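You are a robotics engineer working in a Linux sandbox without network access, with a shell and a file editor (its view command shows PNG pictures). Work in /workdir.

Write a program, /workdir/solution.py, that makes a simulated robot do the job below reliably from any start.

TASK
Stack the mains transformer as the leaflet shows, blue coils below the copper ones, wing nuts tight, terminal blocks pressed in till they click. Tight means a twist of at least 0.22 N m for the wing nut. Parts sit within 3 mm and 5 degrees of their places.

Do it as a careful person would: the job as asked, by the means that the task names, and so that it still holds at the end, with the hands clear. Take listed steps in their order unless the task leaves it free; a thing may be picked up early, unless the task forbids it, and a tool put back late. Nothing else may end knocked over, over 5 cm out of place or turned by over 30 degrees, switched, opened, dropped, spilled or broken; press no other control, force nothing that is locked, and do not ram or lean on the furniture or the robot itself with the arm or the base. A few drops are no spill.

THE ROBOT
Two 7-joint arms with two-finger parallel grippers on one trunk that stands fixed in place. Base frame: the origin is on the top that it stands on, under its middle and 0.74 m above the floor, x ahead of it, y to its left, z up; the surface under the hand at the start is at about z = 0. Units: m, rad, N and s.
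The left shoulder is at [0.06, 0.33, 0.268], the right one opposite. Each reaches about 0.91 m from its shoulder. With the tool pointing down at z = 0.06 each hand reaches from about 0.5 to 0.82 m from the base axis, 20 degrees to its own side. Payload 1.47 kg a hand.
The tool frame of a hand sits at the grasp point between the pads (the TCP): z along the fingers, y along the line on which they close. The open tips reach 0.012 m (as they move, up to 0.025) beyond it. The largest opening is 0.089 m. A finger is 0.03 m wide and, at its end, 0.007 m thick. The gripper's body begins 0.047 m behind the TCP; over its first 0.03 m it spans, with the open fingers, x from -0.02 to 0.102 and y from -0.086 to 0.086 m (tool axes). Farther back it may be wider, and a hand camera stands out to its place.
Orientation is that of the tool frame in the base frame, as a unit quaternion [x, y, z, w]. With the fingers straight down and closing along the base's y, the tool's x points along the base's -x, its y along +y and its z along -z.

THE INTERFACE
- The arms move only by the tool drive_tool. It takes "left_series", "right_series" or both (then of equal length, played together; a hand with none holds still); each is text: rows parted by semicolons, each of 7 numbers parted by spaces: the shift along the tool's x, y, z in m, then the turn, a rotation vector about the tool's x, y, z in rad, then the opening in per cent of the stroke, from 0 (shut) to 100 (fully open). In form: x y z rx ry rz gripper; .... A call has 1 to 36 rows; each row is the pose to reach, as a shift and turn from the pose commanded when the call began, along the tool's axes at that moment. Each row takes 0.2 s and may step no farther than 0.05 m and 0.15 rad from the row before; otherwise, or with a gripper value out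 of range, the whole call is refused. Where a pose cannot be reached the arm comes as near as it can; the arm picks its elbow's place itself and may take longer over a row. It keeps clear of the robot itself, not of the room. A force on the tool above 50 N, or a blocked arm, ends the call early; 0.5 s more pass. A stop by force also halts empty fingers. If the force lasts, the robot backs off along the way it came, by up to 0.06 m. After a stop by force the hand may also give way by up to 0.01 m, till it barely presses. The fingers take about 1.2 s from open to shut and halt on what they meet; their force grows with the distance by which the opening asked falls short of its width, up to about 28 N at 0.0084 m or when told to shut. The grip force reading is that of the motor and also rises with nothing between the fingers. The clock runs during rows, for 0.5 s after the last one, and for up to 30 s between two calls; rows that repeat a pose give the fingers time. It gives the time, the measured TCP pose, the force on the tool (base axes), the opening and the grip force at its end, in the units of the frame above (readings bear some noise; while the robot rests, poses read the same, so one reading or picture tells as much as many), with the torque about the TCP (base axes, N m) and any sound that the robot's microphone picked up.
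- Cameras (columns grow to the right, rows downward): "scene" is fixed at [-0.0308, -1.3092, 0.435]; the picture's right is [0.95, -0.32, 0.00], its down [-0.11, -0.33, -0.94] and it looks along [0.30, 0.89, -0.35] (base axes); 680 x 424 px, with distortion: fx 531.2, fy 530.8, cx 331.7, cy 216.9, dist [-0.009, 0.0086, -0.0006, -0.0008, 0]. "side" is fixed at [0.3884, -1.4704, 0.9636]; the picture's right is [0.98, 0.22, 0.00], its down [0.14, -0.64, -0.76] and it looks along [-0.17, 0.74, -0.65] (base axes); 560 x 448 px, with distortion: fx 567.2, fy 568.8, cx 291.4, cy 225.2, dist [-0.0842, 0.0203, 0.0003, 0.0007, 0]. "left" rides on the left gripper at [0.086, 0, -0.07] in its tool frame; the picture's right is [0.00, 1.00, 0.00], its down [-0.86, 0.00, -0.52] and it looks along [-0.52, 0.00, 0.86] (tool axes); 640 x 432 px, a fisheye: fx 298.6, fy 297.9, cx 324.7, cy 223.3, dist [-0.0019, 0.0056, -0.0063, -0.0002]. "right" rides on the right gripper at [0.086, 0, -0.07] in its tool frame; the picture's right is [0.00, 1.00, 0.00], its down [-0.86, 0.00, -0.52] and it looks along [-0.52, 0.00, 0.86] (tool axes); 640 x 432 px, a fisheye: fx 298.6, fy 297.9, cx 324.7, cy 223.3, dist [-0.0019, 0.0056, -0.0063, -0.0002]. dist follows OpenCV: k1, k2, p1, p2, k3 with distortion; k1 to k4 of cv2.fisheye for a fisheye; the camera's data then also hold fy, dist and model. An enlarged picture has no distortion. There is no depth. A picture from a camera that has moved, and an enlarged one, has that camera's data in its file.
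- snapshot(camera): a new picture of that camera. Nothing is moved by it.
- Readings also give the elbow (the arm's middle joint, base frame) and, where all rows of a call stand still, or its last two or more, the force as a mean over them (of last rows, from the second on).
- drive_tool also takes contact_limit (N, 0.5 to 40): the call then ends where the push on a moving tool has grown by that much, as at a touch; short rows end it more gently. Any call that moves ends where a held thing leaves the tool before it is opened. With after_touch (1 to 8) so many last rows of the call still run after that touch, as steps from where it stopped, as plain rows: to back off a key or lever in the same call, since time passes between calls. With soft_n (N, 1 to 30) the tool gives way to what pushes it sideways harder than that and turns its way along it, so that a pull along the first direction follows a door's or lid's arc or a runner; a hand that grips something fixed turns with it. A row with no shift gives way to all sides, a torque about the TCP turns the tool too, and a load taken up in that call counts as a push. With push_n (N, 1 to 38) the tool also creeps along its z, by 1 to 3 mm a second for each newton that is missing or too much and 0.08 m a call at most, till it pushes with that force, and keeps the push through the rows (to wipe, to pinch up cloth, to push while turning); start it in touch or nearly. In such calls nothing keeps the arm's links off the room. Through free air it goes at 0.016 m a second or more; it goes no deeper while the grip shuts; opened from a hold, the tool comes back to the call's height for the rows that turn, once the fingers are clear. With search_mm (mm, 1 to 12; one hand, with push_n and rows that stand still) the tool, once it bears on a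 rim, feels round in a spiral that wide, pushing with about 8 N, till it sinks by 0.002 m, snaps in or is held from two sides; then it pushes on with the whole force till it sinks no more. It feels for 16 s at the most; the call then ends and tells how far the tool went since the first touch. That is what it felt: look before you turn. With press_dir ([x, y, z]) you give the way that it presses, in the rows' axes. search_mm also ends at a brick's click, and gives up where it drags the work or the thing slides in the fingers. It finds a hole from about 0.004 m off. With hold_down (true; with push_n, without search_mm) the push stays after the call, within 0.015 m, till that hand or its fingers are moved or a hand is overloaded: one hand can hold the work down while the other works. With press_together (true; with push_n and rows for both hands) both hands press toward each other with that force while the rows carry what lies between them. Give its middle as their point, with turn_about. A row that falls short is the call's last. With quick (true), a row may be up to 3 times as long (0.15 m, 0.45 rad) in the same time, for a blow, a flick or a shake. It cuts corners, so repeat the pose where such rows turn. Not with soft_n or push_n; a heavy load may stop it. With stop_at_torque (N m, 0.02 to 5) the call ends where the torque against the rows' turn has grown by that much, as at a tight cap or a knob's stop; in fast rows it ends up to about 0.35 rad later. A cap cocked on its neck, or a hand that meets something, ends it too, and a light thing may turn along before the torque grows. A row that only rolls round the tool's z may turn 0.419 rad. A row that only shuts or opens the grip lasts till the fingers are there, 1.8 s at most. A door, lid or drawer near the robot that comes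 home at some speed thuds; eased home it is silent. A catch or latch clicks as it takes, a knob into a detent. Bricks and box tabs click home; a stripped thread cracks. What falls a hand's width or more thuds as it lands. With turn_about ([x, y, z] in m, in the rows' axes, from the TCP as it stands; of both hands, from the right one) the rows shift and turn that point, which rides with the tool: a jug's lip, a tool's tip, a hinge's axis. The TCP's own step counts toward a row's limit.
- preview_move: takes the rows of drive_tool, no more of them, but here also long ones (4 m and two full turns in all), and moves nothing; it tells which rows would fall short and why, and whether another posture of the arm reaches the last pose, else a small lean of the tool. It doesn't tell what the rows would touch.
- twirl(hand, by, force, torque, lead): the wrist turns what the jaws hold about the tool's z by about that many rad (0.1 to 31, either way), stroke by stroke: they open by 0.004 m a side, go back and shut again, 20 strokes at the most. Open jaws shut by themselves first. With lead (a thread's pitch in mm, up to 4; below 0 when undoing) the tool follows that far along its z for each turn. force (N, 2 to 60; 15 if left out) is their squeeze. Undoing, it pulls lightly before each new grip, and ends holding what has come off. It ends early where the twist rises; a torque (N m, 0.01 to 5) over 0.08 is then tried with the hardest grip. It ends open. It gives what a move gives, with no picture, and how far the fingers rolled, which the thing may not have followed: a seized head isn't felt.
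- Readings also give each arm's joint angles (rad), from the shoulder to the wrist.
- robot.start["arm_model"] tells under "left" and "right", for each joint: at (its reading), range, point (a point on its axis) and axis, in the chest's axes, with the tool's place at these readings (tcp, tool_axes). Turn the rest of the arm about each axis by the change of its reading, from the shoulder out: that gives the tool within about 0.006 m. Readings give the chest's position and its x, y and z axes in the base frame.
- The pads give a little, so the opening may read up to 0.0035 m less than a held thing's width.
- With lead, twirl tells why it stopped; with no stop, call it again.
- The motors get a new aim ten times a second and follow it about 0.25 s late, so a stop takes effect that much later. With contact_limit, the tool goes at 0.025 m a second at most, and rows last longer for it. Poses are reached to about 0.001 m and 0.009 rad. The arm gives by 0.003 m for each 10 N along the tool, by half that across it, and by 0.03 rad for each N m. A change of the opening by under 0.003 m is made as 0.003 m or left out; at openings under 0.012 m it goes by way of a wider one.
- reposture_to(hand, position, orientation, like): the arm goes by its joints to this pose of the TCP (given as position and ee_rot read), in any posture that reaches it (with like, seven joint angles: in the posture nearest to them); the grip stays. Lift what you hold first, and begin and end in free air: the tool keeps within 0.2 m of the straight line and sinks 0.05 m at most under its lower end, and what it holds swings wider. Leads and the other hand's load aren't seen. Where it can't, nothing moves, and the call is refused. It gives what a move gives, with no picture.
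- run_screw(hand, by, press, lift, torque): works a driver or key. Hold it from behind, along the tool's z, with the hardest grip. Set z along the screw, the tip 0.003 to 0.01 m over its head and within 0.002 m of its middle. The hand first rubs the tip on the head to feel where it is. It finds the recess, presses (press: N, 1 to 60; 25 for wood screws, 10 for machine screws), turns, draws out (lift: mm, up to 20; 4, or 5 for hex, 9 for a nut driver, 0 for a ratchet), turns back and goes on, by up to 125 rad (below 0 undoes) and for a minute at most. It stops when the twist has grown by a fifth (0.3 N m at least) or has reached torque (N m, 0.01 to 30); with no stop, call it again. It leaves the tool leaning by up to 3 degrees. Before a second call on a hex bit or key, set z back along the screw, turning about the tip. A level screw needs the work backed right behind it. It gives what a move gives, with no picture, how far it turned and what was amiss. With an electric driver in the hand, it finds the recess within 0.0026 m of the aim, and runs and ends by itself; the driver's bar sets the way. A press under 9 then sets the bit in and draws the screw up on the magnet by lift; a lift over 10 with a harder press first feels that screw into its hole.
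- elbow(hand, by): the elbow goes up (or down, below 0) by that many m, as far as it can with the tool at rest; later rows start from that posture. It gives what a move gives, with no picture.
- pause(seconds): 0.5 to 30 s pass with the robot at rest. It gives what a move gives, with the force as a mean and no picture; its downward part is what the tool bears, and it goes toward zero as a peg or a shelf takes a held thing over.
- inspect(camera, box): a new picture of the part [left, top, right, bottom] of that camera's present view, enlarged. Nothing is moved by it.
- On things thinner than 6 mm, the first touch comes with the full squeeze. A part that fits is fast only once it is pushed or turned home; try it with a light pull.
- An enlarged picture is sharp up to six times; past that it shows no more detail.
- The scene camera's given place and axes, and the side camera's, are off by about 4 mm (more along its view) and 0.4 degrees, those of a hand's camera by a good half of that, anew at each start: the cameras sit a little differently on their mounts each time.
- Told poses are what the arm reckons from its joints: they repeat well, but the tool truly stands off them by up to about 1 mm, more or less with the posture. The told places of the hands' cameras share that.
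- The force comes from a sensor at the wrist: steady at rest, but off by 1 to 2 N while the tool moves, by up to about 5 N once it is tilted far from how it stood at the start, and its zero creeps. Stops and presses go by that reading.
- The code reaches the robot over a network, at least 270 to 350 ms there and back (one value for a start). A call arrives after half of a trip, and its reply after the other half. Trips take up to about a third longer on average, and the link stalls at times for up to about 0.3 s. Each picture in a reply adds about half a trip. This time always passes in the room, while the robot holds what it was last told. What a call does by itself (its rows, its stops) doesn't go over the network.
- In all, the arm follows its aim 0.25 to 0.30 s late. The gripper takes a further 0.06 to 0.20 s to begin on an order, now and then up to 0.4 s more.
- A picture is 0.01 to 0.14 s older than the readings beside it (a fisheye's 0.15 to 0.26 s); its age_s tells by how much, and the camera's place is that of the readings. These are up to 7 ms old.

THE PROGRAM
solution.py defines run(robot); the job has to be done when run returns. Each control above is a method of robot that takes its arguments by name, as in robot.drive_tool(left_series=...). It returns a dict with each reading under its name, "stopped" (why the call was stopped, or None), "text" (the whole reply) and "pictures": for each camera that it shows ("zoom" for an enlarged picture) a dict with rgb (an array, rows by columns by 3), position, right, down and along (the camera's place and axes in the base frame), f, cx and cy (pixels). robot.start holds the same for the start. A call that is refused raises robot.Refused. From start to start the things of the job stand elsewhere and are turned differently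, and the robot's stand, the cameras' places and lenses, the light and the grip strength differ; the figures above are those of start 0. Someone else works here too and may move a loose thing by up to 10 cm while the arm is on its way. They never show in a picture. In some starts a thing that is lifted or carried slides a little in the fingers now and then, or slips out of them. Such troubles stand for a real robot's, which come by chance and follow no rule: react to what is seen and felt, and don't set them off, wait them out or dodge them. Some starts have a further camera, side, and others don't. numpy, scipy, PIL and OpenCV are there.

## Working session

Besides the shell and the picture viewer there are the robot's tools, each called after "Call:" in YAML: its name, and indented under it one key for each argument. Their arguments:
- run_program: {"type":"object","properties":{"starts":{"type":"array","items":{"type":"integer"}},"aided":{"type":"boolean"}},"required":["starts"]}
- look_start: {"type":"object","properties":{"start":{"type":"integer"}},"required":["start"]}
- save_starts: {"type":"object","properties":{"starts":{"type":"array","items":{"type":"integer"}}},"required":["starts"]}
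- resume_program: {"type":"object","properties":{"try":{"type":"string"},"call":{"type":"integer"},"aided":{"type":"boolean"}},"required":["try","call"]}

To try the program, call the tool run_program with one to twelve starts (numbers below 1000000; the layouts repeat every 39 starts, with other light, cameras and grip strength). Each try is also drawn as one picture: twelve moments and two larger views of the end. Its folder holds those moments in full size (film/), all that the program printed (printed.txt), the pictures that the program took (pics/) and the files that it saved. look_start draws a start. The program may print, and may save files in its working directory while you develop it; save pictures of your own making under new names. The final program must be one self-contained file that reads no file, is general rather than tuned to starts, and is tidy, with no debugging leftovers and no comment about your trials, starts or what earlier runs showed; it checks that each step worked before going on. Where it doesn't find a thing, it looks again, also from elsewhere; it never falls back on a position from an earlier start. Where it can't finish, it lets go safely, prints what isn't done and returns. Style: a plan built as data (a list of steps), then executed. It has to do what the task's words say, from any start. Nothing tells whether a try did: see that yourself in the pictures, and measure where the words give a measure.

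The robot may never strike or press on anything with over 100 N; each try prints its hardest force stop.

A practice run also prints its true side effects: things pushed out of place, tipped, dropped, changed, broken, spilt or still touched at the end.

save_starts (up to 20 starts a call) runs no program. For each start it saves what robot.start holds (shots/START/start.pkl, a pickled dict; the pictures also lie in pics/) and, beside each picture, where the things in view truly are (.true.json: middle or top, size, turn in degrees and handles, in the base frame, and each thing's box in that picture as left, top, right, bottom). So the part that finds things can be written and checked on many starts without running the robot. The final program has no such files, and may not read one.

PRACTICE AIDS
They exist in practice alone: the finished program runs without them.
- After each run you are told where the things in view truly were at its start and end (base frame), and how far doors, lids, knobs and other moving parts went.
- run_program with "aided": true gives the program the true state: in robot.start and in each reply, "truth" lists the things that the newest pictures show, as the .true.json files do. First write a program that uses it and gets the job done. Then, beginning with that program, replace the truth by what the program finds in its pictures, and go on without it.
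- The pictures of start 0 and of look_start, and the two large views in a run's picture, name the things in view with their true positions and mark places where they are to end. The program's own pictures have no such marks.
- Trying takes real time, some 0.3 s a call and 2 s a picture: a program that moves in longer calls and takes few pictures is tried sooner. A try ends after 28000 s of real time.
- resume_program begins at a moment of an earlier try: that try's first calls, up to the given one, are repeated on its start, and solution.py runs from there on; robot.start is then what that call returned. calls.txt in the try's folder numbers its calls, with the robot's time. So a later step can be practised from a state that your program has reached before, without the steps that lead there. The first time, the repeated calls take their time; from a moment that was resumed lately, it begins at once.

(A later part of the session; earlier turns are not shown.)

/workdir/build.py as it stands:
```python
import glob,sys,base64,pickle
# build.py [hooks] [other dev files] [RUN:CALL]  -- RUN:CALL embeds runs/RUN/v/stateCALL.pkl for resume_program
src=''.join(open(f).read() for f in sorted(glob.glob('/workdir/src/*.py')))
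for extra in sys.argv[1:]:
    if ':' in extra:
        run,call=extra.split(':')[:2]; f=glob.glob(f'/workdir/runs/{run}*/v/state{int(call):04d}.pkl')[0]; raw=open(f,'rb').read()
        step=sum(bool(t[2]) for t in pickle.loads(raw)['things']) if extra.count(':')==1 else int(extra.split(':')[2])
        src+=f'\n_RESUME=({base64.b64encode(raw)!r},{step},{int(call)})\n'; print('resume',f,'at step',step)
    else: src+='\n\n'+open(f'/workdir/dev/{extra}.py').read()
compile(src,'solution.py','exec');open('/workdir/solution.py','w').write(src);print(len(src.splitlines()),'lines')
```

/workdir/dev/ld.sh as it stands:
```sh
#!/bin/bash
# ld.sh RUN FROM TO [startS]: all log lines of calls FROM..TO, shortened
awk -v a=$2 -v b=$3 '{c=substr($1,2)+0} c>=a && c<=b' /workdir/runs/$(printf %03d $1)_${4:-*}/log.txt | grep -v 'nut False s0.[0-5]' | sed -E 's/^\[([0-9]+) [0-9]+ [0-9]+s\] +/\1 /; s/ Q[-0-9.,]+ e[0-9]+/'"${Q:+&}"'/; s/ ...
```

```bash
cd /workdir; W=230 Q=1 bash dev/ld.sh 47 598 609 start82 | grep -v "measure#"; echo; W=230 Q=1 bash dev/ld.sh 48 530 544 start121 | grep -v "measure#"; echo;  W=230 Q=1 bash dev/ld.sh 48 1168 1182 start121 | grep -v "measure#"
```

```text
598 . r 8 {'cl': 3} (321.5 -36.9 97.6 h-80 l0) op 50.0 g27 F [0.1, 0.3, -0.6] Tz 0.03 Q0.6,-0.0,0.3,2.5,0.0,0.7,2.2 e56 stop 8 (right)
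599 . r 4 {'cl': 3} (321.5 -36.9 97.6 h-80 l0) op 50.0 g27 F [0.2, 0.4, -0.3] Tz 0.03 Q0.6,-0.0,0.3,2.5,0.0,0.7,2.2 e56 stop 4 (right)
600 . r 2  (321.5 -36.9 97.6 h-80 l0) op 55.6 g0 F [0.1, 0.2, -0.6] Tz 0.03 Q0.6,-0.0,0.3,2.5,0.0,0.7,2.2 e56  
601 . r 3  (321.1 -36.7 161.4 h-80 l0) op 55.6 g0 F [0.1, 0.1, -0.4] Tz 0.02 Q0.6,-0.2,0.3,2.4,0.1,0.9,2.2 e56  
602 . r 2  (321.3 -36.6 161.7 h-80 l0) op 73.6 g0 F [0.0, 0.1, -0.4] Tz 0.02 Q0.6,-0.2,0.3,2.4,0.1,0.9,2.2 e56  
603 LEG copper coil (110.9 -414.4 14.0 y13.8 t0.0) right w0 (110.4 -413.4 57.0 h-60 l-30) -> (137.2 -478.1 57.0 h-60 l-30) stop 8.4s
603 > drag
605 . r 34  (118.2 -420.4 94.5 h-59 l-28) op 0.0 g17 F [1.2, 0.9, -0.2] Tz 0.13 Q-0.4,-0.9,-0.7,3.0,-0.4,1.4,0.4 e49 stop 33 (right): the arm was blocked (arm near the robot's body); the commanded pose is now the meas {'stops so f
606 . r 2  (148.5 -445.2 97.8 h-53 l-21) op 0.0 g18 F [0.7, 0.8, -0.1] Tz 0.08 Q-0.3,-0.8,-0.7,3.0,-0.4,1.3,0.4 e50  {'stops so far': 1}
606 TROUBLE in swing : the right arm met something on its way
606 LEG copper coil (110.9 -414.4 14.0 y13.8 t0.0) right w0 (117.1 -412.7 56.3 h-165 l45) -> (143.9 -477.4 56.3 h-165 l45) stop 6.9s
606 > drag
607 preview: right hand would fall short: row 18 (row ... right hand would fall short: row 18 (row 18: the arm would meet the robot's body; short by 0.004 m and 0.017 rad; another posture of the arm reaches the last pose)
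607 > straighten
608 . r 5  (148.1 -444.9 240.3 h-53 l-21) op 0.0 g17 F [0.9, 0.5, -0.3] Tz 0.08 Q-0.3,-1.0,-0.5,2.6,-0.2,1.8,0.4 e47  {'stops so far': 1}
609 . r 5  (201.0 -514.5 359.8 h-53 l-21) op 0.0 g18 F [0.7, 0.5, -0.3] Tz 0.08 Q-0.1,-0.6,-0.5,2.1,-0.2,1.9,0.4 e53  {'stops so far': 1}

530 . repos r  {'hand': 'right'} (375.8 -379.1 399.4 h-146 l-0) op 0.0 g21 F [0.6, 0.7, -0.2] Tz 0.02 Q-0.2,-0.5,0.0,2.0,0.0,1.6,2.4 e55  
531 preview: right hand would fall short: row 16, 17  ... right hand would fall short: row 16, 17 (row 16: the arm would meet the robot's body; short by 0.019 m and 0.0 rad; another posture of the arm reaches the last pose)
531 TROUBLE in swing : the right arm finds no way there
531 LEG copper coil (113.5 -413.7 14.0 y13.5 t0.0) right w0 (110.3 -419.2 56.3 h60 l45) -> (137.1 -483.9 56.3 h60 l45) stop 10.6s
531 > drag
533 . r 36  (142.3 -583.7 190.3 h29 l-0) op 0.0 g21 F [0.9, 0.6, -0.3] Tz 0.03 Q0.0,-1.4,-0.9,2.6,-0.9,1.7,-0.9 e36  
534 . r 17  (110.6 -419.3 91.4 h60 l45) op 0.0 g21 F [0.8, 0.9, 0.0] Tz 0.08 Q-0.5,-1.7,-1.6,2.9,-0.8,1.9,-1.7 e23  
535 . r 25 {'cl': 2} (109.6 -419.4 44.6 h60 l45) op 0.0 g21 F [1.0, 0.6, -0.2] Tz 0.1 Q-0.6,-1.7,-1.8,2.9,-1.0,1.8,-1.8 e23  
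536 . r 2  (110.0 -419.5 79.4 h60 l45) op 0.0 g21 F [0.8, 0.7, -0.1] Tz 0.07 Q-0.5,-1.7,-1.6,2.9,-0.9,1.8,-1.7 e23  
536 > seek
537 . elbow r  {'hand': 'right', 'by': 0.2} (109.9 -419.5 79.3 h60 l45) op 0.0 g21 F [0.8, 1.0, -0.2] Tz 0.06 Q-0.6,-1.0,-1.4,2.9,-0.5,1.4,-2.1 e43  
539 . r 25  (110.3 -420.6 203.1 h60 l44) op 78.9 g0 F [4.9, -2.9, -0.7] Tz 0.09 Q-0.7,-1.2,-0.9,2.8,-0.2,1.8,-2.0 e39 stop 5 (right): the arm was blocked (arm near the robot's body); the commanded pose is now the measu {'stops so 
540 . r 2  (109.1 -420.9 203.6 h59 l44) op 88.8 g0 F [0.6, -2.6, 0.7] Tz 0.15 Q-0.4,-1.7,-1.1,2.8,-0.4,1.9,-1.5 e24 stop 1 (right): the arm was blocked (arm near the robot's body); the commanded pose is now the measu {'stops so fa
540 TROUBLE in swing : the right arm met something on its way
541 . elbow r  {'hand': 'right', 'by': 0.2} (108.3 -421.2 203.6 h60 l44) op 88.8 g0 F [-0.4, -3.5, 0.6] Tz 0.23 Q-0.4,-1.7,-1.1,2.8,-0.4,1.9,-1.5 e26  {'right hand out of reach, approached as far as the arm can': 'row 1', 'stops s
542 preview: right hand would fall short: row 1, 2 (r ... right hand would fall short: row 1, 2 (row 1: the arm would meet the robot's body; short by 0.11 m and 0.0 rad; another posture of the arm reaches the last pose)
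543 preview: right hand would fall short: row 1, 2, 3 ... ight hand would fall short: row 1, 2, 3, 4, 5 (row 1: the arm would meet the robot's body; short by 0.115 m and 0.0 rad; another posture of the arm reaches the last pose)
544 preview: right hand would fall short: row 1, 2 (r ... right hand would fall short: row 1, 2 (row 1: the arm would meet the robot's body; short by 0.11 m and 0.0 rad; another posture of the arm reaches the last pose)

1168 . l 2  (343.4 -153.8 176.6 h-19 l-0) op 47.9 g0 F [0.0, -0.4, 0.0] Tz -0.05 Q0.6,0.4,0.5,1.7,-0.2,1.1,0.8 e52  {'stops so far': 2}
1170 . l 2  (342.5 -153.8 211.8 h-19 l-0) op 47.9 g0 F [0.1, -0.5, -0.1] Tz -0.06 Q0.6,0.3,0.5,1.7,-0.2,1.1,0.8 e53  {'stops so far': 2}
1170 LEG terminal (65.6 -121.0 9.0 y-146.9 t0.0) left w0 (58.3 -117.0 45.9 h-30 l-15) -> (122.9 -143.8 45.9 h-30 l-15) stop 20.4s
1170 > drag
1172 . l 19  (59.2 -115.7 80.3 h-30 l-15) op 0.0 g23 F [0.2, -0.8, -0.1] Tz -0.08 Q0.8,0.3,0.7,2.2,0.0,0.9,1.0 e53  {'stops so far': 2}
1173 . l 26 {'cl': 2} (58.7 -117.4 45.4 h-30 l-15) op 0.0 g23 F [0.1, -0.6, 0.5] Tz -0.08 Q0.9,0.4,0.6,2.2,-0.0,0.8,1.0 e52 stop 22 (left)
1174 . l 24 {'push_n': 4, 'press_dir': [0.2588190451025208, -1.224646728137801e-16, 0.9659258262890685]} (123.4 -144.7 37.8 h-30 l-15) op 0.0 g22 F [0.8, -1.5, 2.6] Tz -0.08 Q0.8,0.5,0.6,2.0,-0.1,0.8,0.9 e50  {'stops so far': 2}
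1175 . l 2  (122.5 -143.9 72.7 h-30 l-15) op 0.0 g23 F [0.1, -1.0, -0.1] Tz -0.07 Q0.8,0.4,0.6,2.0,-0.0,0.9,0.9 e52  {'stops so far': 2}
1175 > seek
1177 . l 17  (170.2 -165.4 145.4 h-28 l-1) op 88.8 g0 F [0.5, -1.1, 0.5] Tz -0.09 Q0.8,0.3,0.5,2.0,-0.2,0.9,1.0 e54 stop 7 (left): the arm was blocked (arm near the other arm); the commanded pose is now the measured  {'stops so fa
1178 . l 2  (144.5 -152.5 101.8 h-30 l-9) op 88.8 g0 F [-0.1, -0.7, -0.2] Tz -0.07 Q0.8,0.4,0.6,2.0,-0.1,0.9,0.9 e53  {'stops so far': 3}
1178 TROUBLE in swing : the left arm met something on its way
1179 preview: left hand would fall short: row 15, 16 ( ... er arm; short by 0.012 m and 0.017 rad; no clear posture reaches the last pose from here; it does with the tool turned by [-0.349, 0.314, -0.227] rad about the base axes)
1179 > straighten
1180 . l 5  (144.6 -152.5 145.8 h-30 l-9) op 88.8 g0 F [0.1, -1.0, 0.0] Tz -0.08 Q0.8,0.3,0.6,2.0,-0.0,1.0,0.9 e54  {'left hand out of reach, approached as far as the arm can': 'row 2 (row 2: the arm would meet the other arm; shor
1181 . l 6  (144.5 -152.4 145.5 h-30 l-9) op 88.8 g0 F [0.0, -0.9, -0.3] Tz -0.07 Q0.8,0.3,0.6,2.0,-0.0,1.0,0.9 e54  {'left hand out of reach, approached as far as the arm can': 'row 1 (row 1: the arm would meet the other arm; sho
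1182 RETREAT 5
```

```bash
cd /workdir; python3 build.py hooks; rm -rf src_049; cp -r src src_049
```

```text
2633 lines
```

Call:
run_program:
  starts: [73,112,76,90,123,139,70,85,97,102,117,110]

```text
start 73: the program ran to its end; ended at 2361 s after 1250 calls; force stops 0; side effects: none; picture: runs/049_start73/film.png
truly, at the start (base frame, m): transformer core middle [0.376, -0.368, 0.075], turned -11.0 degrees; iron yoke middle [0.477, -0.197, 0.012], turned 69.0 degrees; clamp bar middle [0.225, -0.35, 0.016], turned -90.0 degrees; fibre spacer middle [0.195, -0.062, 0.02], turned -126.0 degrees; primary coil middle [0.158, 0.04, 0.014], turned 60.0 degrees; fibre spacer middle [0.145, -0.129, 0.02], turned -126.0 degrees; secondary coil middle [0.306, -0.739, 0.014], turned 30.0 degrees; stud sleeve middle [0.369, -0.523, 0.057], turned -85.0 degrees; steel washer middle [0.239, -0.534, 0.02], turned -85.0 degrees; fibre spacer middle [0.263, -0.111, 0.02], turned -126.0 degrees; primary coil middle [0.529, -0.004, 0.014], turned -106.0 degrees; fibre spacer middle [0.213, -0.179, 0.02], turned -126.0 degrees; secondary coil middle [0.464, -0.57, 0.014], turned 156.0 degrees; stud sleeve middle [0.379, -0.642, 0.057], turned -85.0 degrees; steel washer middle [0.25, -0.653, 0.02], turned -85.0 degrees; wing nut middle [0.203, -0.787, 0.008], turned 166.0 degrees
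truly, at the end (base frame, m): transformer core middle [0.375, -0.368, 0.075], turned -11.0 degrees; iron yoke middle [0.477, -0.197, 0.012], turned 69.0 degrees; clamp bar middle [0.225, -0.35, 0.016], turned -90.0 degrees; fibre spacer middle [0.195, -0.062, 0.02], turned -126.0 degrees; primary coil middle [0.158, 0.04, 0.014], turned 60.0 degrees; fibre spacer middle [0.145, -0.129, 0.02], turned -126.0 degrees; secondary coil middle [0.306, -0.739, 0.014], turned 30.0 degrees; stud sleeve middle [0.369, -0.523, 0.057], turned -85.0 degrees; steel washer middle [0.239, -0.534, 0.02], turned -85.0 degrees; fibre spacer middle [0.413, -0.376, 0.037], turned 169.0 degrees; primary coil middle [0.36, -0.208, 0.014], turned -150.0 degrees; fibre spacer middle [0.338, -0.361, 0.037], turned 169.0 degrees; secondary coil middle [0.464, -0.57, 0.014], turned 156.0 degrees; stud sleeve middle [0.379, -0.642, 0.057], turned -85.0 degrees; steel washer middle [0.25, -0.653, 0.02], turned -85.0 degrees; wing nut middle [0.203, -0.787, 0.008], turned 166.0 degrees
lue coil stops short of its seat; trying again
the blue coil stops short of its seat; trying again
the blue coil stops short of its seat; trying again
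the blue coil stops short of its seat; trying again
the blue coil stops short of its seat; trying again
the blue coil stops short of its seat; trying again
the blue coil stops short of its seat; trying again
the blue coil stops short of its seat; trying again
the blue coil stops short of its seat; trying again
the blue coil stops short of its seat; trying again
the blue coil stops short of its seat; trying again
the blue coil stops short of its seat; trying again
the blue coil stops short of its seat; trying again
the blue coil stops short of its seat; trying again
the blue coil stops short of its seat; trying again
the blue coil stops short of its seat; trying again
the blue coil stops short of its seat; trying again
the blue coil stops short of its seat; trying again
the blue coil stops short of its seat; trying again
the blue coil stops short of its seat; trying again
the blue coil stops short of its seat; trying again
the blue coil stops short of its seat; trying again
the blue coil stops short of its seat; trying again
the blue coil stops short of its seat; trying again
the blue coil stops short of its seat; trying again
the blue coil stops short of its seat; trying again
the blue coil stops short of its seat; trying again
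the blue coil stops short of its seat; trying again
the blue coil stops short of its seat; trying again
the blue coil stops short of its seat; trying again
the blue coil stops short of its seat; trying again
the blue coil stops short of its seat; trying again
the blue coil stops short of its seat; trying again
the blue coil stops short of its seat; trying again
the blue coil stops short of its seat; trying again
the blue coil stops short of its seat; trying again
the blue coil stops short of its seat; trying again
the blue coil stops short of its seat; trying again
the blue coil stops short of its seat; trying again
the blue coil stops short of its seat; trying again
the blue coil stops short of its seat; trying again
the blue coil stops short of its seat; trying again
the blue coil stops short of its seat; trying again
the blue coil stops short of its seat; trying again
Stopped: the blue coil did not get to its place. Not done: blue coil, blue coil, spacer, spacer, copper coil, copper coil, yoke, sleeve, sleeve, bar, washer, washer, nut, nut, tightening the nuts, terminal, terminal.

start 112: the program ran to its end; ended at 2410 s after 1254 calls; force stops 0; side effects: none; picture: runs/049_start112/film.png
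truly, at the start (base frame, m): transformer core middle [0.375, -0.369, 0.075], turned -11.0 degrees; iron yoke middle [0.477, -0.197, 0.012], turned 69.0 degrees; clamp bar middle [0.225, -0.35, 0.016], turned -90.0 degrees; fibre spacer middle [0.195, -0.062, 0.02], turned -126.0 degrees; primary coil middle [0.158, 0.04, 0.014], turned 60.0 degrees; fibre spacer middle [0.145, -0.129, 0.02], turned -126.0 degrees; secondary coil middle [0.306, -0.739, 0.014], turned 30.0 degrees; stud sleeve middle [0.368, -0.523, 0.057], turned -85.0 degrees; steel washer middle [0.239, -0.534, 0.02], turned -85.0 degrees; fibre spacer middle [0.263, -0.111, 0.02], turned -126.0 degrees; primary coil middle [0.529, -0.004, 0.014], turned -106.0 degrees; fibre spacer middle [0.213, -0.179, 0.02], turned -126.0 degrees; secondary coil middle [0.464, -0.57, 0.014], turned 156.0 degrees; stud sleeve middle [0.379, -0.642, 0.057], turned -85.0 degrees; steel washer middle [0.249, -0.654, 0.02], turned -85.0 degrees; wing nut middle [0.203, -0.787, 0.008], turned 166.0 degrees
truly, at the end (base frame, m): transformer core middle [0.375, -0.368, 0.075], turned -11.0 degrees; iron yoke middle [0.477, -0.197, 0.012], turned 69.0 degrees; clamp bar middle [0.225, -0.35, 0.016], turned -90.0 degrees; fibre spacer middle [0.195, -0.062, 0.02], turned -126.0 degrees; primary coil middle [0.158, 0.04, 0.014], turned 60.0 degrees; fibre spacer middle [0.145, -0.129, 0.02], turned -126.0 degrees; secondary coil middle [0.306, -0.739, 0.014], turned 30.0 degrees; stud sleeve middle [0.368, -0.523, 0.057], turned -85.0 degrees; steel washer middle [0.239, -0.534, 0.02], turned -85.0 degrees; fibre spacer middle [0.413, -0.376, 0.037], turned 169.0 degrees; primary coil middle [0.342, -0.229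, 0.014], turned -150.0 degrees; fibre spacer middle [0.338, -0.362, 0.037], turned 169.0 degrees; secondary coil middle [0.464, -0.57, 0.014], turned 156.0 degrees; stud sleeve middle [0.379, -0.642, 0.057], turned -85.0 degrees; steel washer middle [0.249, -0.654, 0.02], turned -85.0 degrees; wing nut middle [0.203, -0.787, 0.008], turned 166.0 degrees
lue coil stops short of its seat; trying again
the blue coil stops short of its seat; trying again
the blue coil stops short of its seat; trying again
the blue coil stops short of its seat; trying again
the blue coil stops short of its seat; trying again
the blue coil stops short of its seat; trying again
the blue coil stops short of its seat; trying again
the blue coil stops short of its seat; trying again
the blue coil stops short of its seat; trying again
the blue coil stops short of its seat; trying again
the blue coil stops short of its seat; trying again
the blue coil stops short of its seat; trying again
the blue coil stops short of its seat; trying again
the blue coil stops short of its seat; trying again
the blue coil stops short of its seat; trying again
the blue coil stops short of its seat; trying again
the blue coil stops short of its seat; trying again
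the blue coil stops short of its seat; trying again
the blue coil stops short of its seat; trying again
the blue coil stops short of its seat; trying again
the blue coil stops short of its seat; trying again
the blue coil stops short of its seat; trying again
the blue coil stops short of its seat; trying again
the blue coil stops short of its seat; trying again
the blue coil stops short of its seat; trying again
the blue coil stops short of its seat; trying again
the blue coil stops short of its seat; trying again
the blue coil stops short of its seat; trying again
the blue coil stops short of its seat; trying again
the blue coil stops short of its seat; trying again
the blue coil stops short of its seat; trying again
the blue coil stops short of its seat; trying again
the blue coil stops short of its seat; trying again
the blue coil stops short of its seat; trying again
the blue coil stops short of its seat; trying again
the blue coil stops short of its seat; trying again
the blue coil stops short of its seat; trying again
the blue coil stops short of its seat; trying again
the blue coil stops short of its seat; trying again
the blue coil stops short of its seat; trying again
the blue coil stops short of its seat; trying again
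the blue coil stops short of its seat; trying again
the blue coil stops short of its seat; trying again
the blue coil stops short of its seat; trying again
Stopped: the blue coil did not get to its place. Not done: blue coil, blue coil, spacer, spacer, copper coil, copper coil, yoke, sleeve, sleeve, bar, washer, washer, nut, nut, tightening the nuts, terminal, terminal.

start 76: the program ran to its end; ended at 1915 s after 905 calls; force stops 0; side effects: none; picture: runs/049_start76/film.png
truly, at the start (base frame, m): transformer core middle [0.363, -0.385, 0.075], turned 180.0 degrees; iron yoke middle [0.162, -0.084, 0.012], turned -180.0 degrees; clamp bar middle [0.191, -0.378, 0.016], turned -96.0 degrees; fibre spacer middle [0.311, -0.078, 0.02], turned -118.0 degrees; primary coil middle [0.193, 0.041, 0.014], turned -49.0 degrees; fibre spacer middle [0.272, -0.152, 0.02], turned -118.0 degrees; secondary coil middle [0.249, -0.775, 0.014], turned -177.0 degrees; stud sleeve middle [0.398, -0.567, 0.057], turned -85.0 degrees; steel washer middle [0.268, -0.577, 0.02], turned -85.0 degrees; fibre spacer middle [0.385, -0.117, 0.02], turned -118.0 degrees; primary coil middle [0.396, 0.056, 0.014], turned -130.0 degrees; fibre spacer middle [0.346, -0.191, 0.02], turned -118.0 degrees; secondary coil middle [0.159, -0.53, 0.014], turned -9.0 degrees; stud sleeve middle [0.407, -0.686, 0.057], turned -85.0 degrees; steel washer middle [0.278, -0.697, 0.02], turned -85.0 degrees; wing nut middle [0.208, -0.637, 0.008], turned 94.0 degrees
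truly, at the end (base frame, m): transformer core middle [0.363, -0.385, 0.075], turned 180.0 degrees; iron yoke middle [0.364, -0.384, 0.115], turned 180.0 degrees; clamp bar middle [0.363, -0.384, 0.131], turned 180.0 degrees; fibre spacer middle [0.326, -0.384, 0.071], turned 180.0 degrees; primary coil middle [0.326, -0.384, 0.054], turned 90.0 degrees; fibre spacer middle [0.326, -0.385, 0.037], turned 90.0 degrees; secondary coil middle [0.326, -0.385, 0.088], turned 0.0 degrees; stud sleeve middle [0.444, -0.385, 0.081], turned -70.0 degrees; steel washer middle [0.445, -0.385, 0.137], turned -83.0 degrees; fibre spacer middle [0.402, -0.385, 0.071], turned 180.0 degrees; primary coil middle [0.402, -0.385, 0.054], turned 180.0 degrees; fibre spacer middle [0.402, -0.385, 0.037], turned -180.0 degrees; secondary coil middle [0.402, -0.385, 0.088], turned -90.0 degrees; stud sleeve middle [0.282, -0.384, 0.081], turned -55.0 degrees; steel washer middle [0.283, -0.384, 0.137], turned -100.0 degrees; wing nut middle [0.282, -0.384, 0.149], turned -37.0 degrees
the spacer slipped from the fingers; looking for it
the copper coil slipped from the fingers; looking for it
the terminal lies a little differently; trying again
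the terminal lies a little differently; trying again
the terminal lies a little differently; trying again

start 90: the program ran to its end; ended at 2100 s after 985 calls; force stops 0; side effects: none; picture: runs/049_start90/film.png
truly, at the start (base frame, m): transformer core middle [0.377, -0.283, 0.075], turned 167.0 degrees; iron yoke middle [0.425, -0.087, 0.012], turned 103.0 degrees; clamp bar middle [0.202, -0.248, 0.016], turned -85.0 degrees; fibre spacer middle [0.249, -0.014, 0.02], turned -89.0 degrees; primary coil middle [0.098, -0.131, 0.014], turned 140.0 degrees; fibre spacer middle [0.251, -0.098, 0.02], turned -89.0 degrees; secondary coil middle [0.272, -0.617, 0.014], turned -69.0 degrees; stud sleeve middle [0.359, -0.403, 0.057], turned -86.0 degrees; steel washer middle [0.229, -0.412, 0.02], turned -86.0 degrees; fibre spacer middle [0.333, -0.012, 0.02], turned -89.0 degrees; primary coil middle [0.516, 0.069, 0.014], turned 104.0 degrees; fibre spacer middle [0.335, -0.096, 0.02], turned -89.0 degrees; secondary coil middle [0.123, -0.564, 0.014], turned -52.0 degrees; stud sleeve middle [0.367, -0.523, 0.057], turned -86.0 degrees; steel washer middle [0.237, -0.531, 0.02], turned -86.0 degrees; wing nut middle [0.442, -0.562, 0.008], turned 39.0 degrees
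truly, at the end (base frame, m): transformer core middle [0.377, -0.283, 0.075], turned 167.0 degrees; iron yoke middle [0.377, -0.283, 0.115], turned -13.0 degrees; clamp bar middle [0.377, -0.283, 0.131], turned -13.0 degrees; fibre spacer middle [0.414, -0.291, 0.071], turned 167.0 degrees; primary coil middle [0.339, -0.274, 0.054], turned -13.0 degrees; fibre spacer middle [0.414, -0.291, 0.037], turned 167.0 degrees; secondary coil middle [0.34, -0.274, 0.088], turned -13.0 degrees; stud sleeve middle [0.298, -0.264, 0.081], turned -52.0 degrees; steel washer middle [0.299, -0.264, 0.137], turned -51.0 degrees; fibre spacer middle [0.34, -0.274, 0.071], turned -13.0 degrees; primary coil middle [0.414, -0.291, 0.054], turned 77.0 degrees; fibre spacer middle [0.34, -0.275, 0.037], turned 167.0 degrees; secondary coil middle [0.413, -0.291, 0.088], turned 77.0 degrees; stud sleeve middle [0.456, -0.301, 0.081], turned -55.0 degrees; steel washer middle [0.456, -0.301, 0.137], turned -83.0 degrees; wing nut middle [0.456, -0.301, 0.149], turned -50.0 degrees
the left arm finds no way there; trying again
the fingers met something beside the blue coil; trying again
the blue coil is not where it was; looking for it
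the nut lies a little differently; trying again
the terminal lies a little differently; trying again
the terminal lies a little differently; trying again

start 123: the program ran to its end; ended at 1770 s after 878 calls; force stops 0; side effects: none; picture: runs/049_start123/film.png
truly, at the start (base frame, m): transformer core middle [0.37, -0.293, 0.075], turned 10.0 degrees; iron yoke middle [0.424, -0.106, 0.012], turned -86.0 degrees; clamp bar middle [0.216, -0.241, 0.016], turned -99.0 degrees; fibre spacer middle [0.249, -0.011, 0.02], turned -86.0 degrees; primary coil middle [0.13, -0.069, 0.014], turned 73.0 degrees; fibre spacer middle [0.255, -0.094, 0.02], turned -86.0 degrees; secondary coil middle [0.14, -0.486, 0.014], turned -44.0 degrees; stud sleeve middle [0.388, -0.45, 0.057], turned -103.0 degrees; steel washer middle [0.261, -0.421, 0.02], turned -103.0 degrees; fibre spacer middle [0.333, -0.005, 0.02], turned -86.0 degrees; primary coil middle [0.356, 0.167, 0.014], turned -84.0 degrees; fibre spacer middle [0.339, -0.088, 0.02], turned -86.0 degrees; secondary coil middle [0.496, -0.674, 0.014], turned -91.0 degrees; stud sleeve middle [0.361, -0.567, 0.057], turned -103.0 degrees; steel washer middle [0.234, -0.538, 0.02], turned -103.0 degrees; wing nut middle [0.406, -0.641, 0.008], turned -28.0 degrees
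truly, at the end (base frame, m): transformer core middle [0.37, -0.293, 0.075], turned 10.0 degrees; iron yoke middle [0.371, -0.292, 0.115], turned -170.0 degrees; clamp bar middle [0.371, -0.292, 0.131], turned 11.0 degrees; fibre spacer middle [0.333, -0.299, 0.071], turned -170.0 degrees; primary coil middle [0.408, -0.286, 0.054], turned 100.0 degrees; fibre spacer middle [0.334, -0.3, 0.037], turned -170.0 degrees; secondary coil middle [0.408, -0.286, 0.088], turned 10.0 degrees; stud sleeve middle [0.45, -0.279, 0.081], turned -77.0 degrees; steel washer middle [0.45, -0.278, 0.137], turned -57.0 degrees; fibre spacer middle [0.408, -0.286, 0.071], turned -169.0 degrees; primary coil middle [0.333, -0.3, 0.054], turned 100.0 degrees; fibre spacer middle [0.407, -0.286, 0.037], turned -79.0 degrees; secondary coil middle [0.333, -0.299, 0.088], turned -79.0 degrees; stud sleeve middle [0.291, -0.307, 0.081], turned -54.0 degrees; steel washer middle [0.291, -0.307, 0.137], turned -77.0 degrees; wing nut middle [0.291, -0.307, 0.149], turned -120.0 degrees
the terminal lies a little differently; trying again
the terminal lies a little differently; trying again

start 139: the program ran to its end; ended at 2196 s after 1007 calls; force stops 0; side effects: none; picture: runs/049_start139/film.png
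truly, at the start (base frame, m): transformer core middle [0.332, -0.096, 0.075], turned -88.0 degrees; iron yoke middle [0.467, -0.096, 0.012], turned 60.0 degrees; clamp bar middle [0.229, -0.069, 0.016], turned -75.0 degrees; fibre spacer middle [0.186, 0.219, 0.02], turned -68.0 degrees; primary coil middle [0.38, 0.266, 0.014], turned -81.0 degrees; fibre spacer middle [0.218, 0.141, 0.02], turned -68.0 degrees; secondary coil middle [0.529, -0.418, 0.014], turned 27.0 degrees; stud sleeve middle [0.385, -0.24, 0.057], turned -90.0 degrees; steel washer middle [0.255, -0.24, 0.02], turned -90.0 degrees; fibre spacer middle [0.264, 0.25, 0.02], turned -68.0 degrees; primary coil middle [0.46, 0.04, 0.014], turned 131.0 degrees; fibre spacer middle [0.296, 0.173, 0.02], turned -68.0 degrees; secondary coil middle [0.506, -0.319, 0.014], turned -142.0 degrees; stud sleeve middle [0.385, -0.36, 0.057], turned -90.0 degrees; steel washer middle [0.255, -0.36, 0.02], turned -90.0 degrees; wing nut middle [0.141, -0.046, 0.008], turned -170.0 degrees
truly, at the end (base frame, m): transformer core middle [0.332, -0.096, 0.075], turned -88.0 degrees; iron yoke middle [0.333, -0.096, 0.115], turned 92.0 degrees; clamp bar middle [0.332, -0.096, 0.131], turned -89.0 degrees; fibre spacer middle [0.331, -0.057, 0.071], turned -178.0 degrees; primary coil middle [0.334, -0.134, 0.054], turned -178.0 degrees; fibre spacer middle [0.332, -0.057, 0.037], turned -89.0 degrees; secondary coil middle [0.334, -0.134, 0.088], turned 91.0 degrees; stud sleeve middle [0.329, -0.015, 0.081], turned -60.0 degrees; steel washer middle [0.33, -0.015, 0.137], turned -150.0 degrees; fibre spacer middle [0.334, -0.134, 0.071], turned -88.0 degrees; primary coil middle [0.332, -0.058, 0.054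], turned -178.0 degrees; fibre spacer middle [0.334, -0.134, 0.037], turned -178.0 degrees; secondary coil middle [0.331, -0.058, 0.088], turned 2.0 degrees; stud sleeve middle [0.335, -0.177, 0.081], turned -59.0 degrees; steel washer middle [0.335, -0.177, 0.137], turned -36.0 degrees; wing nut middle [0.33, -0.015, 0.149], turned -67.0 degrees
the right arm finds no way there; trying again
the right arm finds no way there; trying again
the right arm finds no way there; trying again
the nut lies a little differently; trying again
the left arm finds no way there; trying again
the left arm finds no way there; trying again
the left arm finds no way there; trying again
the right arm finds no way there; trying again
the left arm finds no way there; trying again

start 70: the program ran to its end; ended at 2111 s after 985 calls; force stops 0; side effects: none; picture: runs/049_start70/film.png
truly, at the start (base frame, m): transformer core middle [0.315, 0.025, 0.075], turned -92.0 degrees; iron yoke middle [0.441, 0.04, 0.012], turned 144.0 degrees; clamp bar middle [0.225, 0.05, 0.016], turned -90.0 degrees; fibre spacer middle [0.25, 0.303, 0.02], turned -81.0 degrees; primary coil middle [0.117, 0.196, 0.014], turned -178.0 degrees; fibre spacer middle [0.263, 0.22, 0.02], turned -81.0 degrees; secondary coil middle [0.163, -0.194, 0.014], turned -163.0 degrees; stud sleeve middle [0.382, -0.183, 0.057], turned -89.0 degrees; steel washer middle [0.252, -0.185, 0.02], turned -89.0 degrees; fibre spacer middle [0.333, 0.316, 0.02], turned -81.0 degrees; primary coil middle [0.448, 0.289, 0.014], turned 27.0 degrees; fibre spacer middle [0.346, 0.233, 0.02], turned -81.0 degrees; secondary coil middle [0.429, -0.058, 0.014], turned 162.0 degrees; stud sleeve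 middle [0.384, -0.303, 0.057], turned -89.0 degrees; steel washer middle [0.254, -0.305, 0.02], turned -89.0 degrees; wing nut middle [0.27, -0.407, 0.008], turned -150.0 degrees
truly, at the end (base frame, m): transformer core middle [0.315, 0.025, 0.075], turned -93.0 degrees; iron yoke middle [0.315, 0.024, 0.115], turned 87.0 degrees; clamp bar middle [0.315, 0.025, 0.131], turned -93.0 degrees; fibre spacer middle [0.318, 0.063, 0.071], turned -92.0 degrees; primary coil middle [0.317, 0.063, 0.054], turned -93.0 degrees; fibre spacer middle [0.317, 0.063, 0.037], turned -93.0 degrees; secondary coil middle [0.314, -0.014, 0.088], turned 178.0 degrees; stud sleeve middle [0.319, 0.105, 0.081], turned -59.0 degrees; steel washer middle [0.319, 0.105, 0.137], turned -137.0 degrees; fibre spacer middle [0.314, -0.014, 0.071], turned 177.0 degrees; primary coil middle [0.314, -0.014, 0.054], turned -93.0 degrees; fibre spacer middle [0.314, -0.014, 0.037], turned 178.0 degrees; secondary coil middle [0.318, 0.062, 0.088], turned 88.0 degrees; stud sleeve middle [0.312, -0.057, 0.081], turned -47.0 degrees; steel washer middle [0.312, -0.057, 0.137], turned -153.0 degrees; wing nut middle [0.312, -0.056, 0.149], turned 107.0 degrees
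the right arm finds no way there; trying again
the right arm finds no way there; trying again
the right arm finds no way there; trying again
the left arm finds no way there; trying again
the left arm finds no way there; trying again
the left arm finds no way there; trying again
the nut stops short of its seat; trying again
the terminal lies a little differently; trying again
the terminal lies a little differently; trying again

start 85: the program ran to its end; ended at 2469 s after 1202 calls; force stops 0; side effects: none; picture: runs/049_start85/film.png
truly, at the start (base frame, m): transformer core middle [0.388, -0.074, 0.075], turned -169.0 degrees; iron yoke middle [0.437, 0.377, 0.012], turned -14.0 degrees; clamp bar middle [0.212, 0.041, 0.016], turned -103.0 degrees; fibre spacer middle [0.329, 0.146, 0.02], turned -91.0 degrees; primary coil middle [0.382, 0.283, 0.014], turned 37.0 degrees; fibre spacer middle [0.327, 0.062, 0.02], turned -91.0 degrees; secondary coil middle [0.186, -0.444, 0.014], turned 143.0 degrees; stud sleeve middle [0.448, -0.271, 0.057], turned -107.0 degrees; steel washer middle [0.324, -0.233, 0.02], turned -107.0 degrees; fibre spacer middle [0.413, 0.143, 0.02], turned -91.0 degrees; primary coil middle [0.195, 0.288, 0.014], turned 30.0 degrees; fibre spacer middle [0.411, 0.059, 0.02], turned -91.0 degrees; secondary coil middle [0.164, -0.168, 0.014], turned -177.0 degrees; stud sleeve middle [0.414, -0.386, 0.057], turned -107.0 degrees; steel washer middle [0.289, -0.348, 0.02], turned -107.0 degrees; wing nut middle [0.295, -0.462, 0.008], turned 164.0 degrees
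truly, at the end (base frame, m): transformer core middle [0.388, -0.074, 0.075], turned -169.0 degrees; iron yoke middle [0.389, -0.074, 0.115], turned 12.0 degrees; clamp bar middle [0.388, -0.073, 0.131], turned -169.0 degrees; fibre spacer middle [0.351, -0.081, 0.071], turned -169.0 degrees; primary coil middle [0.426, -0.066, 0.054], turned 101.0 degrees; fibre spacer middle [0.351, -0.081, 0.037], turned 101.0 degrees; secondary coil middle [0.352, -0.082, 0.088], turned -78.0 degrees; stud sleeve middle [0.468, -0.058, 0.081], turned -94.0 degrees; steel washer middle [0.468, -0.058, 0.137], turned -119.0 degrees; fibre spacer middle [0.426, -0.066, 0.071], turned -169.0 degrees; primary coil middle [0.351, -0.081, 0.054], turned -79.0 degrees; fibre spacer middle [0.426, -0.067, 0.037], turned -169.0 degrees; secondary coil middle [0.426, -0.067, 0.088], turned 101.0 degrees; stud sleeve middle [0.309, -0.09, 0.081], turned -50.0 degrees; steel washer middle [0.309, -0.091, 0.137], turned -128.0 degrees; wing nut middle [0.468, -0.058, 0.149], turned -26.0 degrees
the yoke slipped from the fingers; looking for it
the bar slipped from the fingers; looking for it
the terminal lies a little differently; trying again
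the terminal lies a little differently; trying again
the terminal lies a little differently; trying again
the terminal slipped from the fingers; looking for it
the terminal slipped from the fingers; looking for it

start 97: the program ran to its end; ended at 2022 s after 910 calls; force stops 0; side effects: none; picture: runs/049_start97/film.png
truly, at the start (base frame, m): transformer core middle [0.368, -0.141, 0.075], turned -1.0 degrees; iron yoke middle [0.414, 0.148, 0.012], turned -72.0 degrees; clamp bar middle [0.222, -0.172, 0.016], turned -84.0 degrees; fibre spacer middle [0.249, 0.103, 0.02], turned -88.0 degrees; primary coil middle [0.316, 0.279, 0.014], turned -74.0 degrees; fibre spacer middle [0.252, 0.019, 0.02], turned -88.0 degrees; secondary coil middle [0.501, -0.524, 0.014], turned 29.0 degrees; stud sleeve middle [0.381, -0.346, 0.057], turned -99.0 degrees; steel washer middle [0.252, -0.325, 0.02], turned -99.0 degrees; fibre spacer middle [0.333, 0.105, 0.02], turned -88.0 degrees; primary coil middle [0.06, 0.102, 0.014], turned -158.0 degrees; fibre spacer middle [0.336, 0.021, 0.02], turned -88.0 degrees; secondary coil middle [0.29, -0.591, 0.014], turned 97.0 degrees; stud sleeve middle [0.361, -0.465, 0.057], turned -99.0 degrees; steel washer middle [0.233, -0.444, 0.02], turned -99.0 degrees; wing nut middle [0.157, -0.249, 0.008], turned 118.0 degrees
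truly, at the end (base frame, m): transformer core middle [0.368, -0.141, 0.075], turned -1.0 degrees; iron yoke middle [0.368, -0.141, 0.115], turned 179.0 degrees; clamp bar middle [0.368, -0.141, 0.131], turned -1.0 degrees; fibre spacer middle [0.33, -0.14, 0.071], turned 179.0 degrees; primary coil middle [0.33, -0.14, 0.054], turned -1.0 degrees; fibre spacer middle [0.331, -0.141, 0.037], turned 179.0 degrees; secondary coil middle [0.406, -0.142, 0.088], turned 89.0 degrees; stud sleeve middle [0.45, -0.142, 0.081], turned -71.0 degrees; steel washer middle [0.45, -0.142, 0.137], turned -129.0 degrees; fibre spacer middle [0.407, -0.141, 0.071], turned 179.0 degrees; primary coil middle [0.407, -0.141, 0.054], turned -1.0 degrees; fibre spacer middle [0.407, -0.141, 0.037], turned 179.0 degrees; secondary coil middle [0.33, -0.14, 0.088], turned 179.0 degrees; stud sleeve middle [0.287, -0.139, 0.081], turned -23.0 degrees; steel washer middle [0.288, -0.139, 0.137], turned -38.0 degrees; wing nut middle [0.449, -0.142, 0.149], turned 79.0 degrees
the left arm finds no way there; trying again
the left arm finds no way there; trying again
the left arm finds no way there; trying again
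the left arm finds no way there; trying again
the nut lies a little differently; trying again
the terminal lies a little differently; trying again
the terminal lies a little differently; trying again

start 102: the program ran to its end; ended at 2343 s after 1068 calls; force stops 0; side effects: none; picture: runs/049_start102/film.png
truly, at the start (base frame, m): transformer core middle [0.405, 0.013, 0.075], turned -92.0 degrees; iron yoke middle [0.189, 0.399, 0.012], turned 130.0 degrees; clamp bar middle [0.195, 0.063, 0.016], turned -101.0 degrees; fibre spacer middle [0.327, 0.321, 0.02], turned -104.0 degrees; primary coil middle [0.395, 0.457, 0.014], turned -160.0 degrees; fibre spacer middle [0.307, 0.24, 0.02], turned -104.0 degrees; secondary coil middle [0.159, -0.39, 0.014], turned 107.0 degrees; stud sleeve middle [0.379, -0.156, 0.057], turned -92.0 degrees; steel washer middle [0.249, -0.151, 0.02], turned -92.0 degrees; fibre spacer middle [0.409, 0.3, 0.02], turned -104.0 degrees; primary coil middle [0.146, 0.268, 0.014], turned 161.0 degrees; fibre spacer middle [0.388, 0.219, 0.02], turned -104.0 degrees; secondary coil middle [0.408, -0.37, 0.014], turned 23.0 degrees; stud sleeve middle [0.374, -0.276, 0.057], turned -92.0 degrees; steel washer middle [0.244, -0.271, 0.02], turned -92.0 degrees; wing nut middle [0.329, -0.368, 0.008], turned 159.0 degrees
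truly, at the end (base frame, m): transformer core middle [0.405, 0.013, 0.075], turned -92.0 degrees; iron yoke middle [0.404, 0.012, 0.115], turned -92.0 degrees; clamp bar middle [0.405, 0.013, 0.131], turned -92.0 degrees; fibre spacer middle [0.403, -0.025, 0.071], turned 178.0 degrees; primary coil middle [0.403, -0.026, 0.054], turned 178.0 degrees; fibre spacer middle [0.404, -0.025, 0.037], turned 88.0 degrees; secondary coil middle [0.404, -0.025, 0.088], turned -92.0 degrees; stud sleeve middle [0.407, 0.093, 0.081], turned -58.0 degrees; steel washer middle [0.408, 0.094, 0.137], turned -99.0 degrees; fibre spacer middle [0.406, 0.05, 0.071], turned 178.0 degrees; primary coil middle [0.406, 0.051, 0.054], turned 178.0 degrees; fibre spacer middle [0.406, 0.052, 0.037], turned -92.0 degrees; secondary coil middle [0.406, 0.052, 0.088], turned 88.0 degrees; stud sleeve middle [0.402, -0.068, 0.081], turned -66.0 degrees; steel washer middle [0.402, -0.068, 0.137], turned -124.0 degrees; wing nut middle [0.402, -0.068, 0.149], turned 169.0 degrees
the right arm fell short; trying again
the right arm finds no way there; trying again
the right arm finds no way there; trying again
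the right arm finds no way there; trying again
the blue coil is not where it was; looking for it
the yoke is not seen where it was put; looking for it
the terminal lies a little differently; trying again
the terminal lies a little differently; trying again

start 117: the program ran to its end; ended at 1862 s after 895 calls; force stops 0; side effects: none; picture: runs/049_start117/film.png
truly, at the start (base frame, m): transformer core middle [0.422, -0.393, 0.075], turned 94.0 degrees; iron yoke middle [0.138, -0.065, 0.012], turned -20.0 degrees; clamp bar middle [0.186, -0.334, 0.016], turned -110.0 degrees; fibre spacer middle [0.337, -0.035, 0.02], turned -117.0 degrees; primary coil middle [0.51, 0.037, 0.014], turned 101.0 degrees; fibre spacer middle [0.299, -0.11, 0.02], turned -117.0 degrees; secondary coil middle [0.374, -0.798, 0.014], turned 50.0 degrees; stud sleeve middle [0.297, -0.556, 0.057], turned -99.0 degrees; steel washer middle [0.168, -0.535, 0.02], turned -99.0 degrees; fibre spacer middle [0.412, -0.073, 0.02], turned -117.0 degrees; primary coil middle [0.083, -0.224, 0.014], turned -27.0 degrees; fibre spacer middle [0.374, -0.148, 0.02], turned -117.0 degrees; secondary coil middle [0.167, -0.792, 0.014], turned -158.0 degrees; stud sleeve middle [0.277, -0.675, 0.057], turned -99.0 degrees; steel washer middle [0.149, -0.653, 0.02], turned -99.0 degrees; wing nut middle [0.281, -0.266, 0.008], turned -124.0 degrees
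truly, at the end (base frame, m): transformer core middle [0.422, -0.392, 0.075], turned 94.0 degrees; iron yoke middle [0.422, -0.392, 0.115], turned -86.0 degrees; clamp bar middle [0.422, -0.393, 0.131], turned -86.0 degrees; fibre spacer middle [0.425, -0.431, 0.071], turned 94.0 degrees; primary coil middle [0.425, -0.43, 0.054], turned 4.0 degrees; fibre spacer middle [0.425, -0.431, 0.037], turned 94.0 degrees; secondary coil middle [0.42, -0.355, 0.088], turned 4.0 degrees; stud sleeve middle [0.415, -0.312, 0.081], turned -50.0 degrees; steel washer middle [0.416, -0.311, 0.137], turned -63.0 degrees; fibre spacer middle [0.419, -0.355, 0.071], turned -86.0 degrees; primary coil middle [0.42, -0.355, 0.054], turned 4.0 degrees; fibre spacer middle [0.42, -0.355, 0.037], turned -86.0 degrees; secondary coil middle [0.425, -0.431, 0.088], turned 4.0 degrees; stud sleeve middle [0.428, -0.473, 0.081], turned -65.0 degrees; steel washer middle [0.427, -0.473, 0.137], turned -110.0 degrees; wing nut middle [0.416, -0.312, 0.149], turned -7.0 degrees
the left arm finds no way there; trying again
the terminal lies a little differently; trying again
the terminal lies a little differently; trying again

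start 110: the program ran to its end; ended at 1840 s after 873 calls; force stops 0; side effects: none; picture: runs/049_start110/film.png
truly, at the start (base frame, m): transformer core middle [0.379, -0.245, 0.075], turned 7.0 degrees; iron yoke middle [0.444, -0.011, 0.012], turned 157.0 degrees; clamp bar middle [0.217, -0.24, 0.016], turned -104.0 degrees; fibre spacer middle [0.257, 0.036, 0.02], turned -93.0 degrees; primary coil middle [0.356, 0.212, 0.014], turned 28.0 degrees; fibre spacer middle [0.253, -0.048, 0.02], turned -93.0 degrees; secondary coil middle [0.135, -0.653, 0.014], turned 109.0 degrees; stud sleeve middle [0.383, -0.491, 0.057], turned -96.0 degrees; steel washer middle [0.254, -0.478, 0.02], turned -96.0 degrees; fibre spacer middle [0.341, 0.032, 0.02], turned -93.0 degrees; primary coil middle [0.107, -0.092, 0.014], turned 116.0 degrees; fibre spacer middle [0.337, -0.052, 0.02], turned -93.0 degrees; secondary coil middle [0.471, -0.446, 0.014], turned 36.0 degrees; stud sleeve middle [0.371, -0.611, 0.057], turned -96.0 degrees; steel washer middle [0.241, -0.597, 0.02], turned -96.0 degrees; wing nut middle [0.16, -0.532, 0.008], turned 127.0 degrees
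truly, at the end (base frame, m): transformer core middle [0.379, -0.245, 0.075], turned 7.0 degrees; iron yoke middle [0.379, -0.245, 0.115], turned -173.0 degrees; clamp bar middle [0.379, -0.245, 0.131], turned -174.0 degrees; fibre spacer middle [0.342, -0.249, 0.071], turned -173.0 degrees; primary coil middle [0.342, -0.249, 0.054], turned -84.0 degrees; fibre spacer middle [0.342, -0.249, 0.037], turned -173.0 degrees; secondary coil middle [0.342, -0.249, 0.088], turned -173.0 degrees; stud sleeve middle [0.46, -0.236, 0.081], turned -60.0 degrees; steel washer middle [0.461, -0.235, 0.137], turned -71.0 degrees; fibre spacer middle [0.417, -0.24, 0.071], turned -173.0 degrees; primary coil middle [0.417, -0.24, 0.054], turned 97.0 degrees; fibre spacer middle [0.418, -0.24, 0.037], turned -173.0 degrees; secondary coil middle [0.417, -0.24, 0.088], turned 97.0 degrees; stud sleeve middle [0.299, -0.254, 0.081], turned -29.0 degrees; steel washer middle [0.299, -0.254, 0.137], turned -55.0 degrees; wing nut middle [0.299, -0.254, 0.149], turned 151.0 degrees
the fingers did not close on the blue coil; trying again
the blue coil is not where it was; looking for it
the left arm finds no way there; trying again
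the terminal lies a little differently; trying again
```

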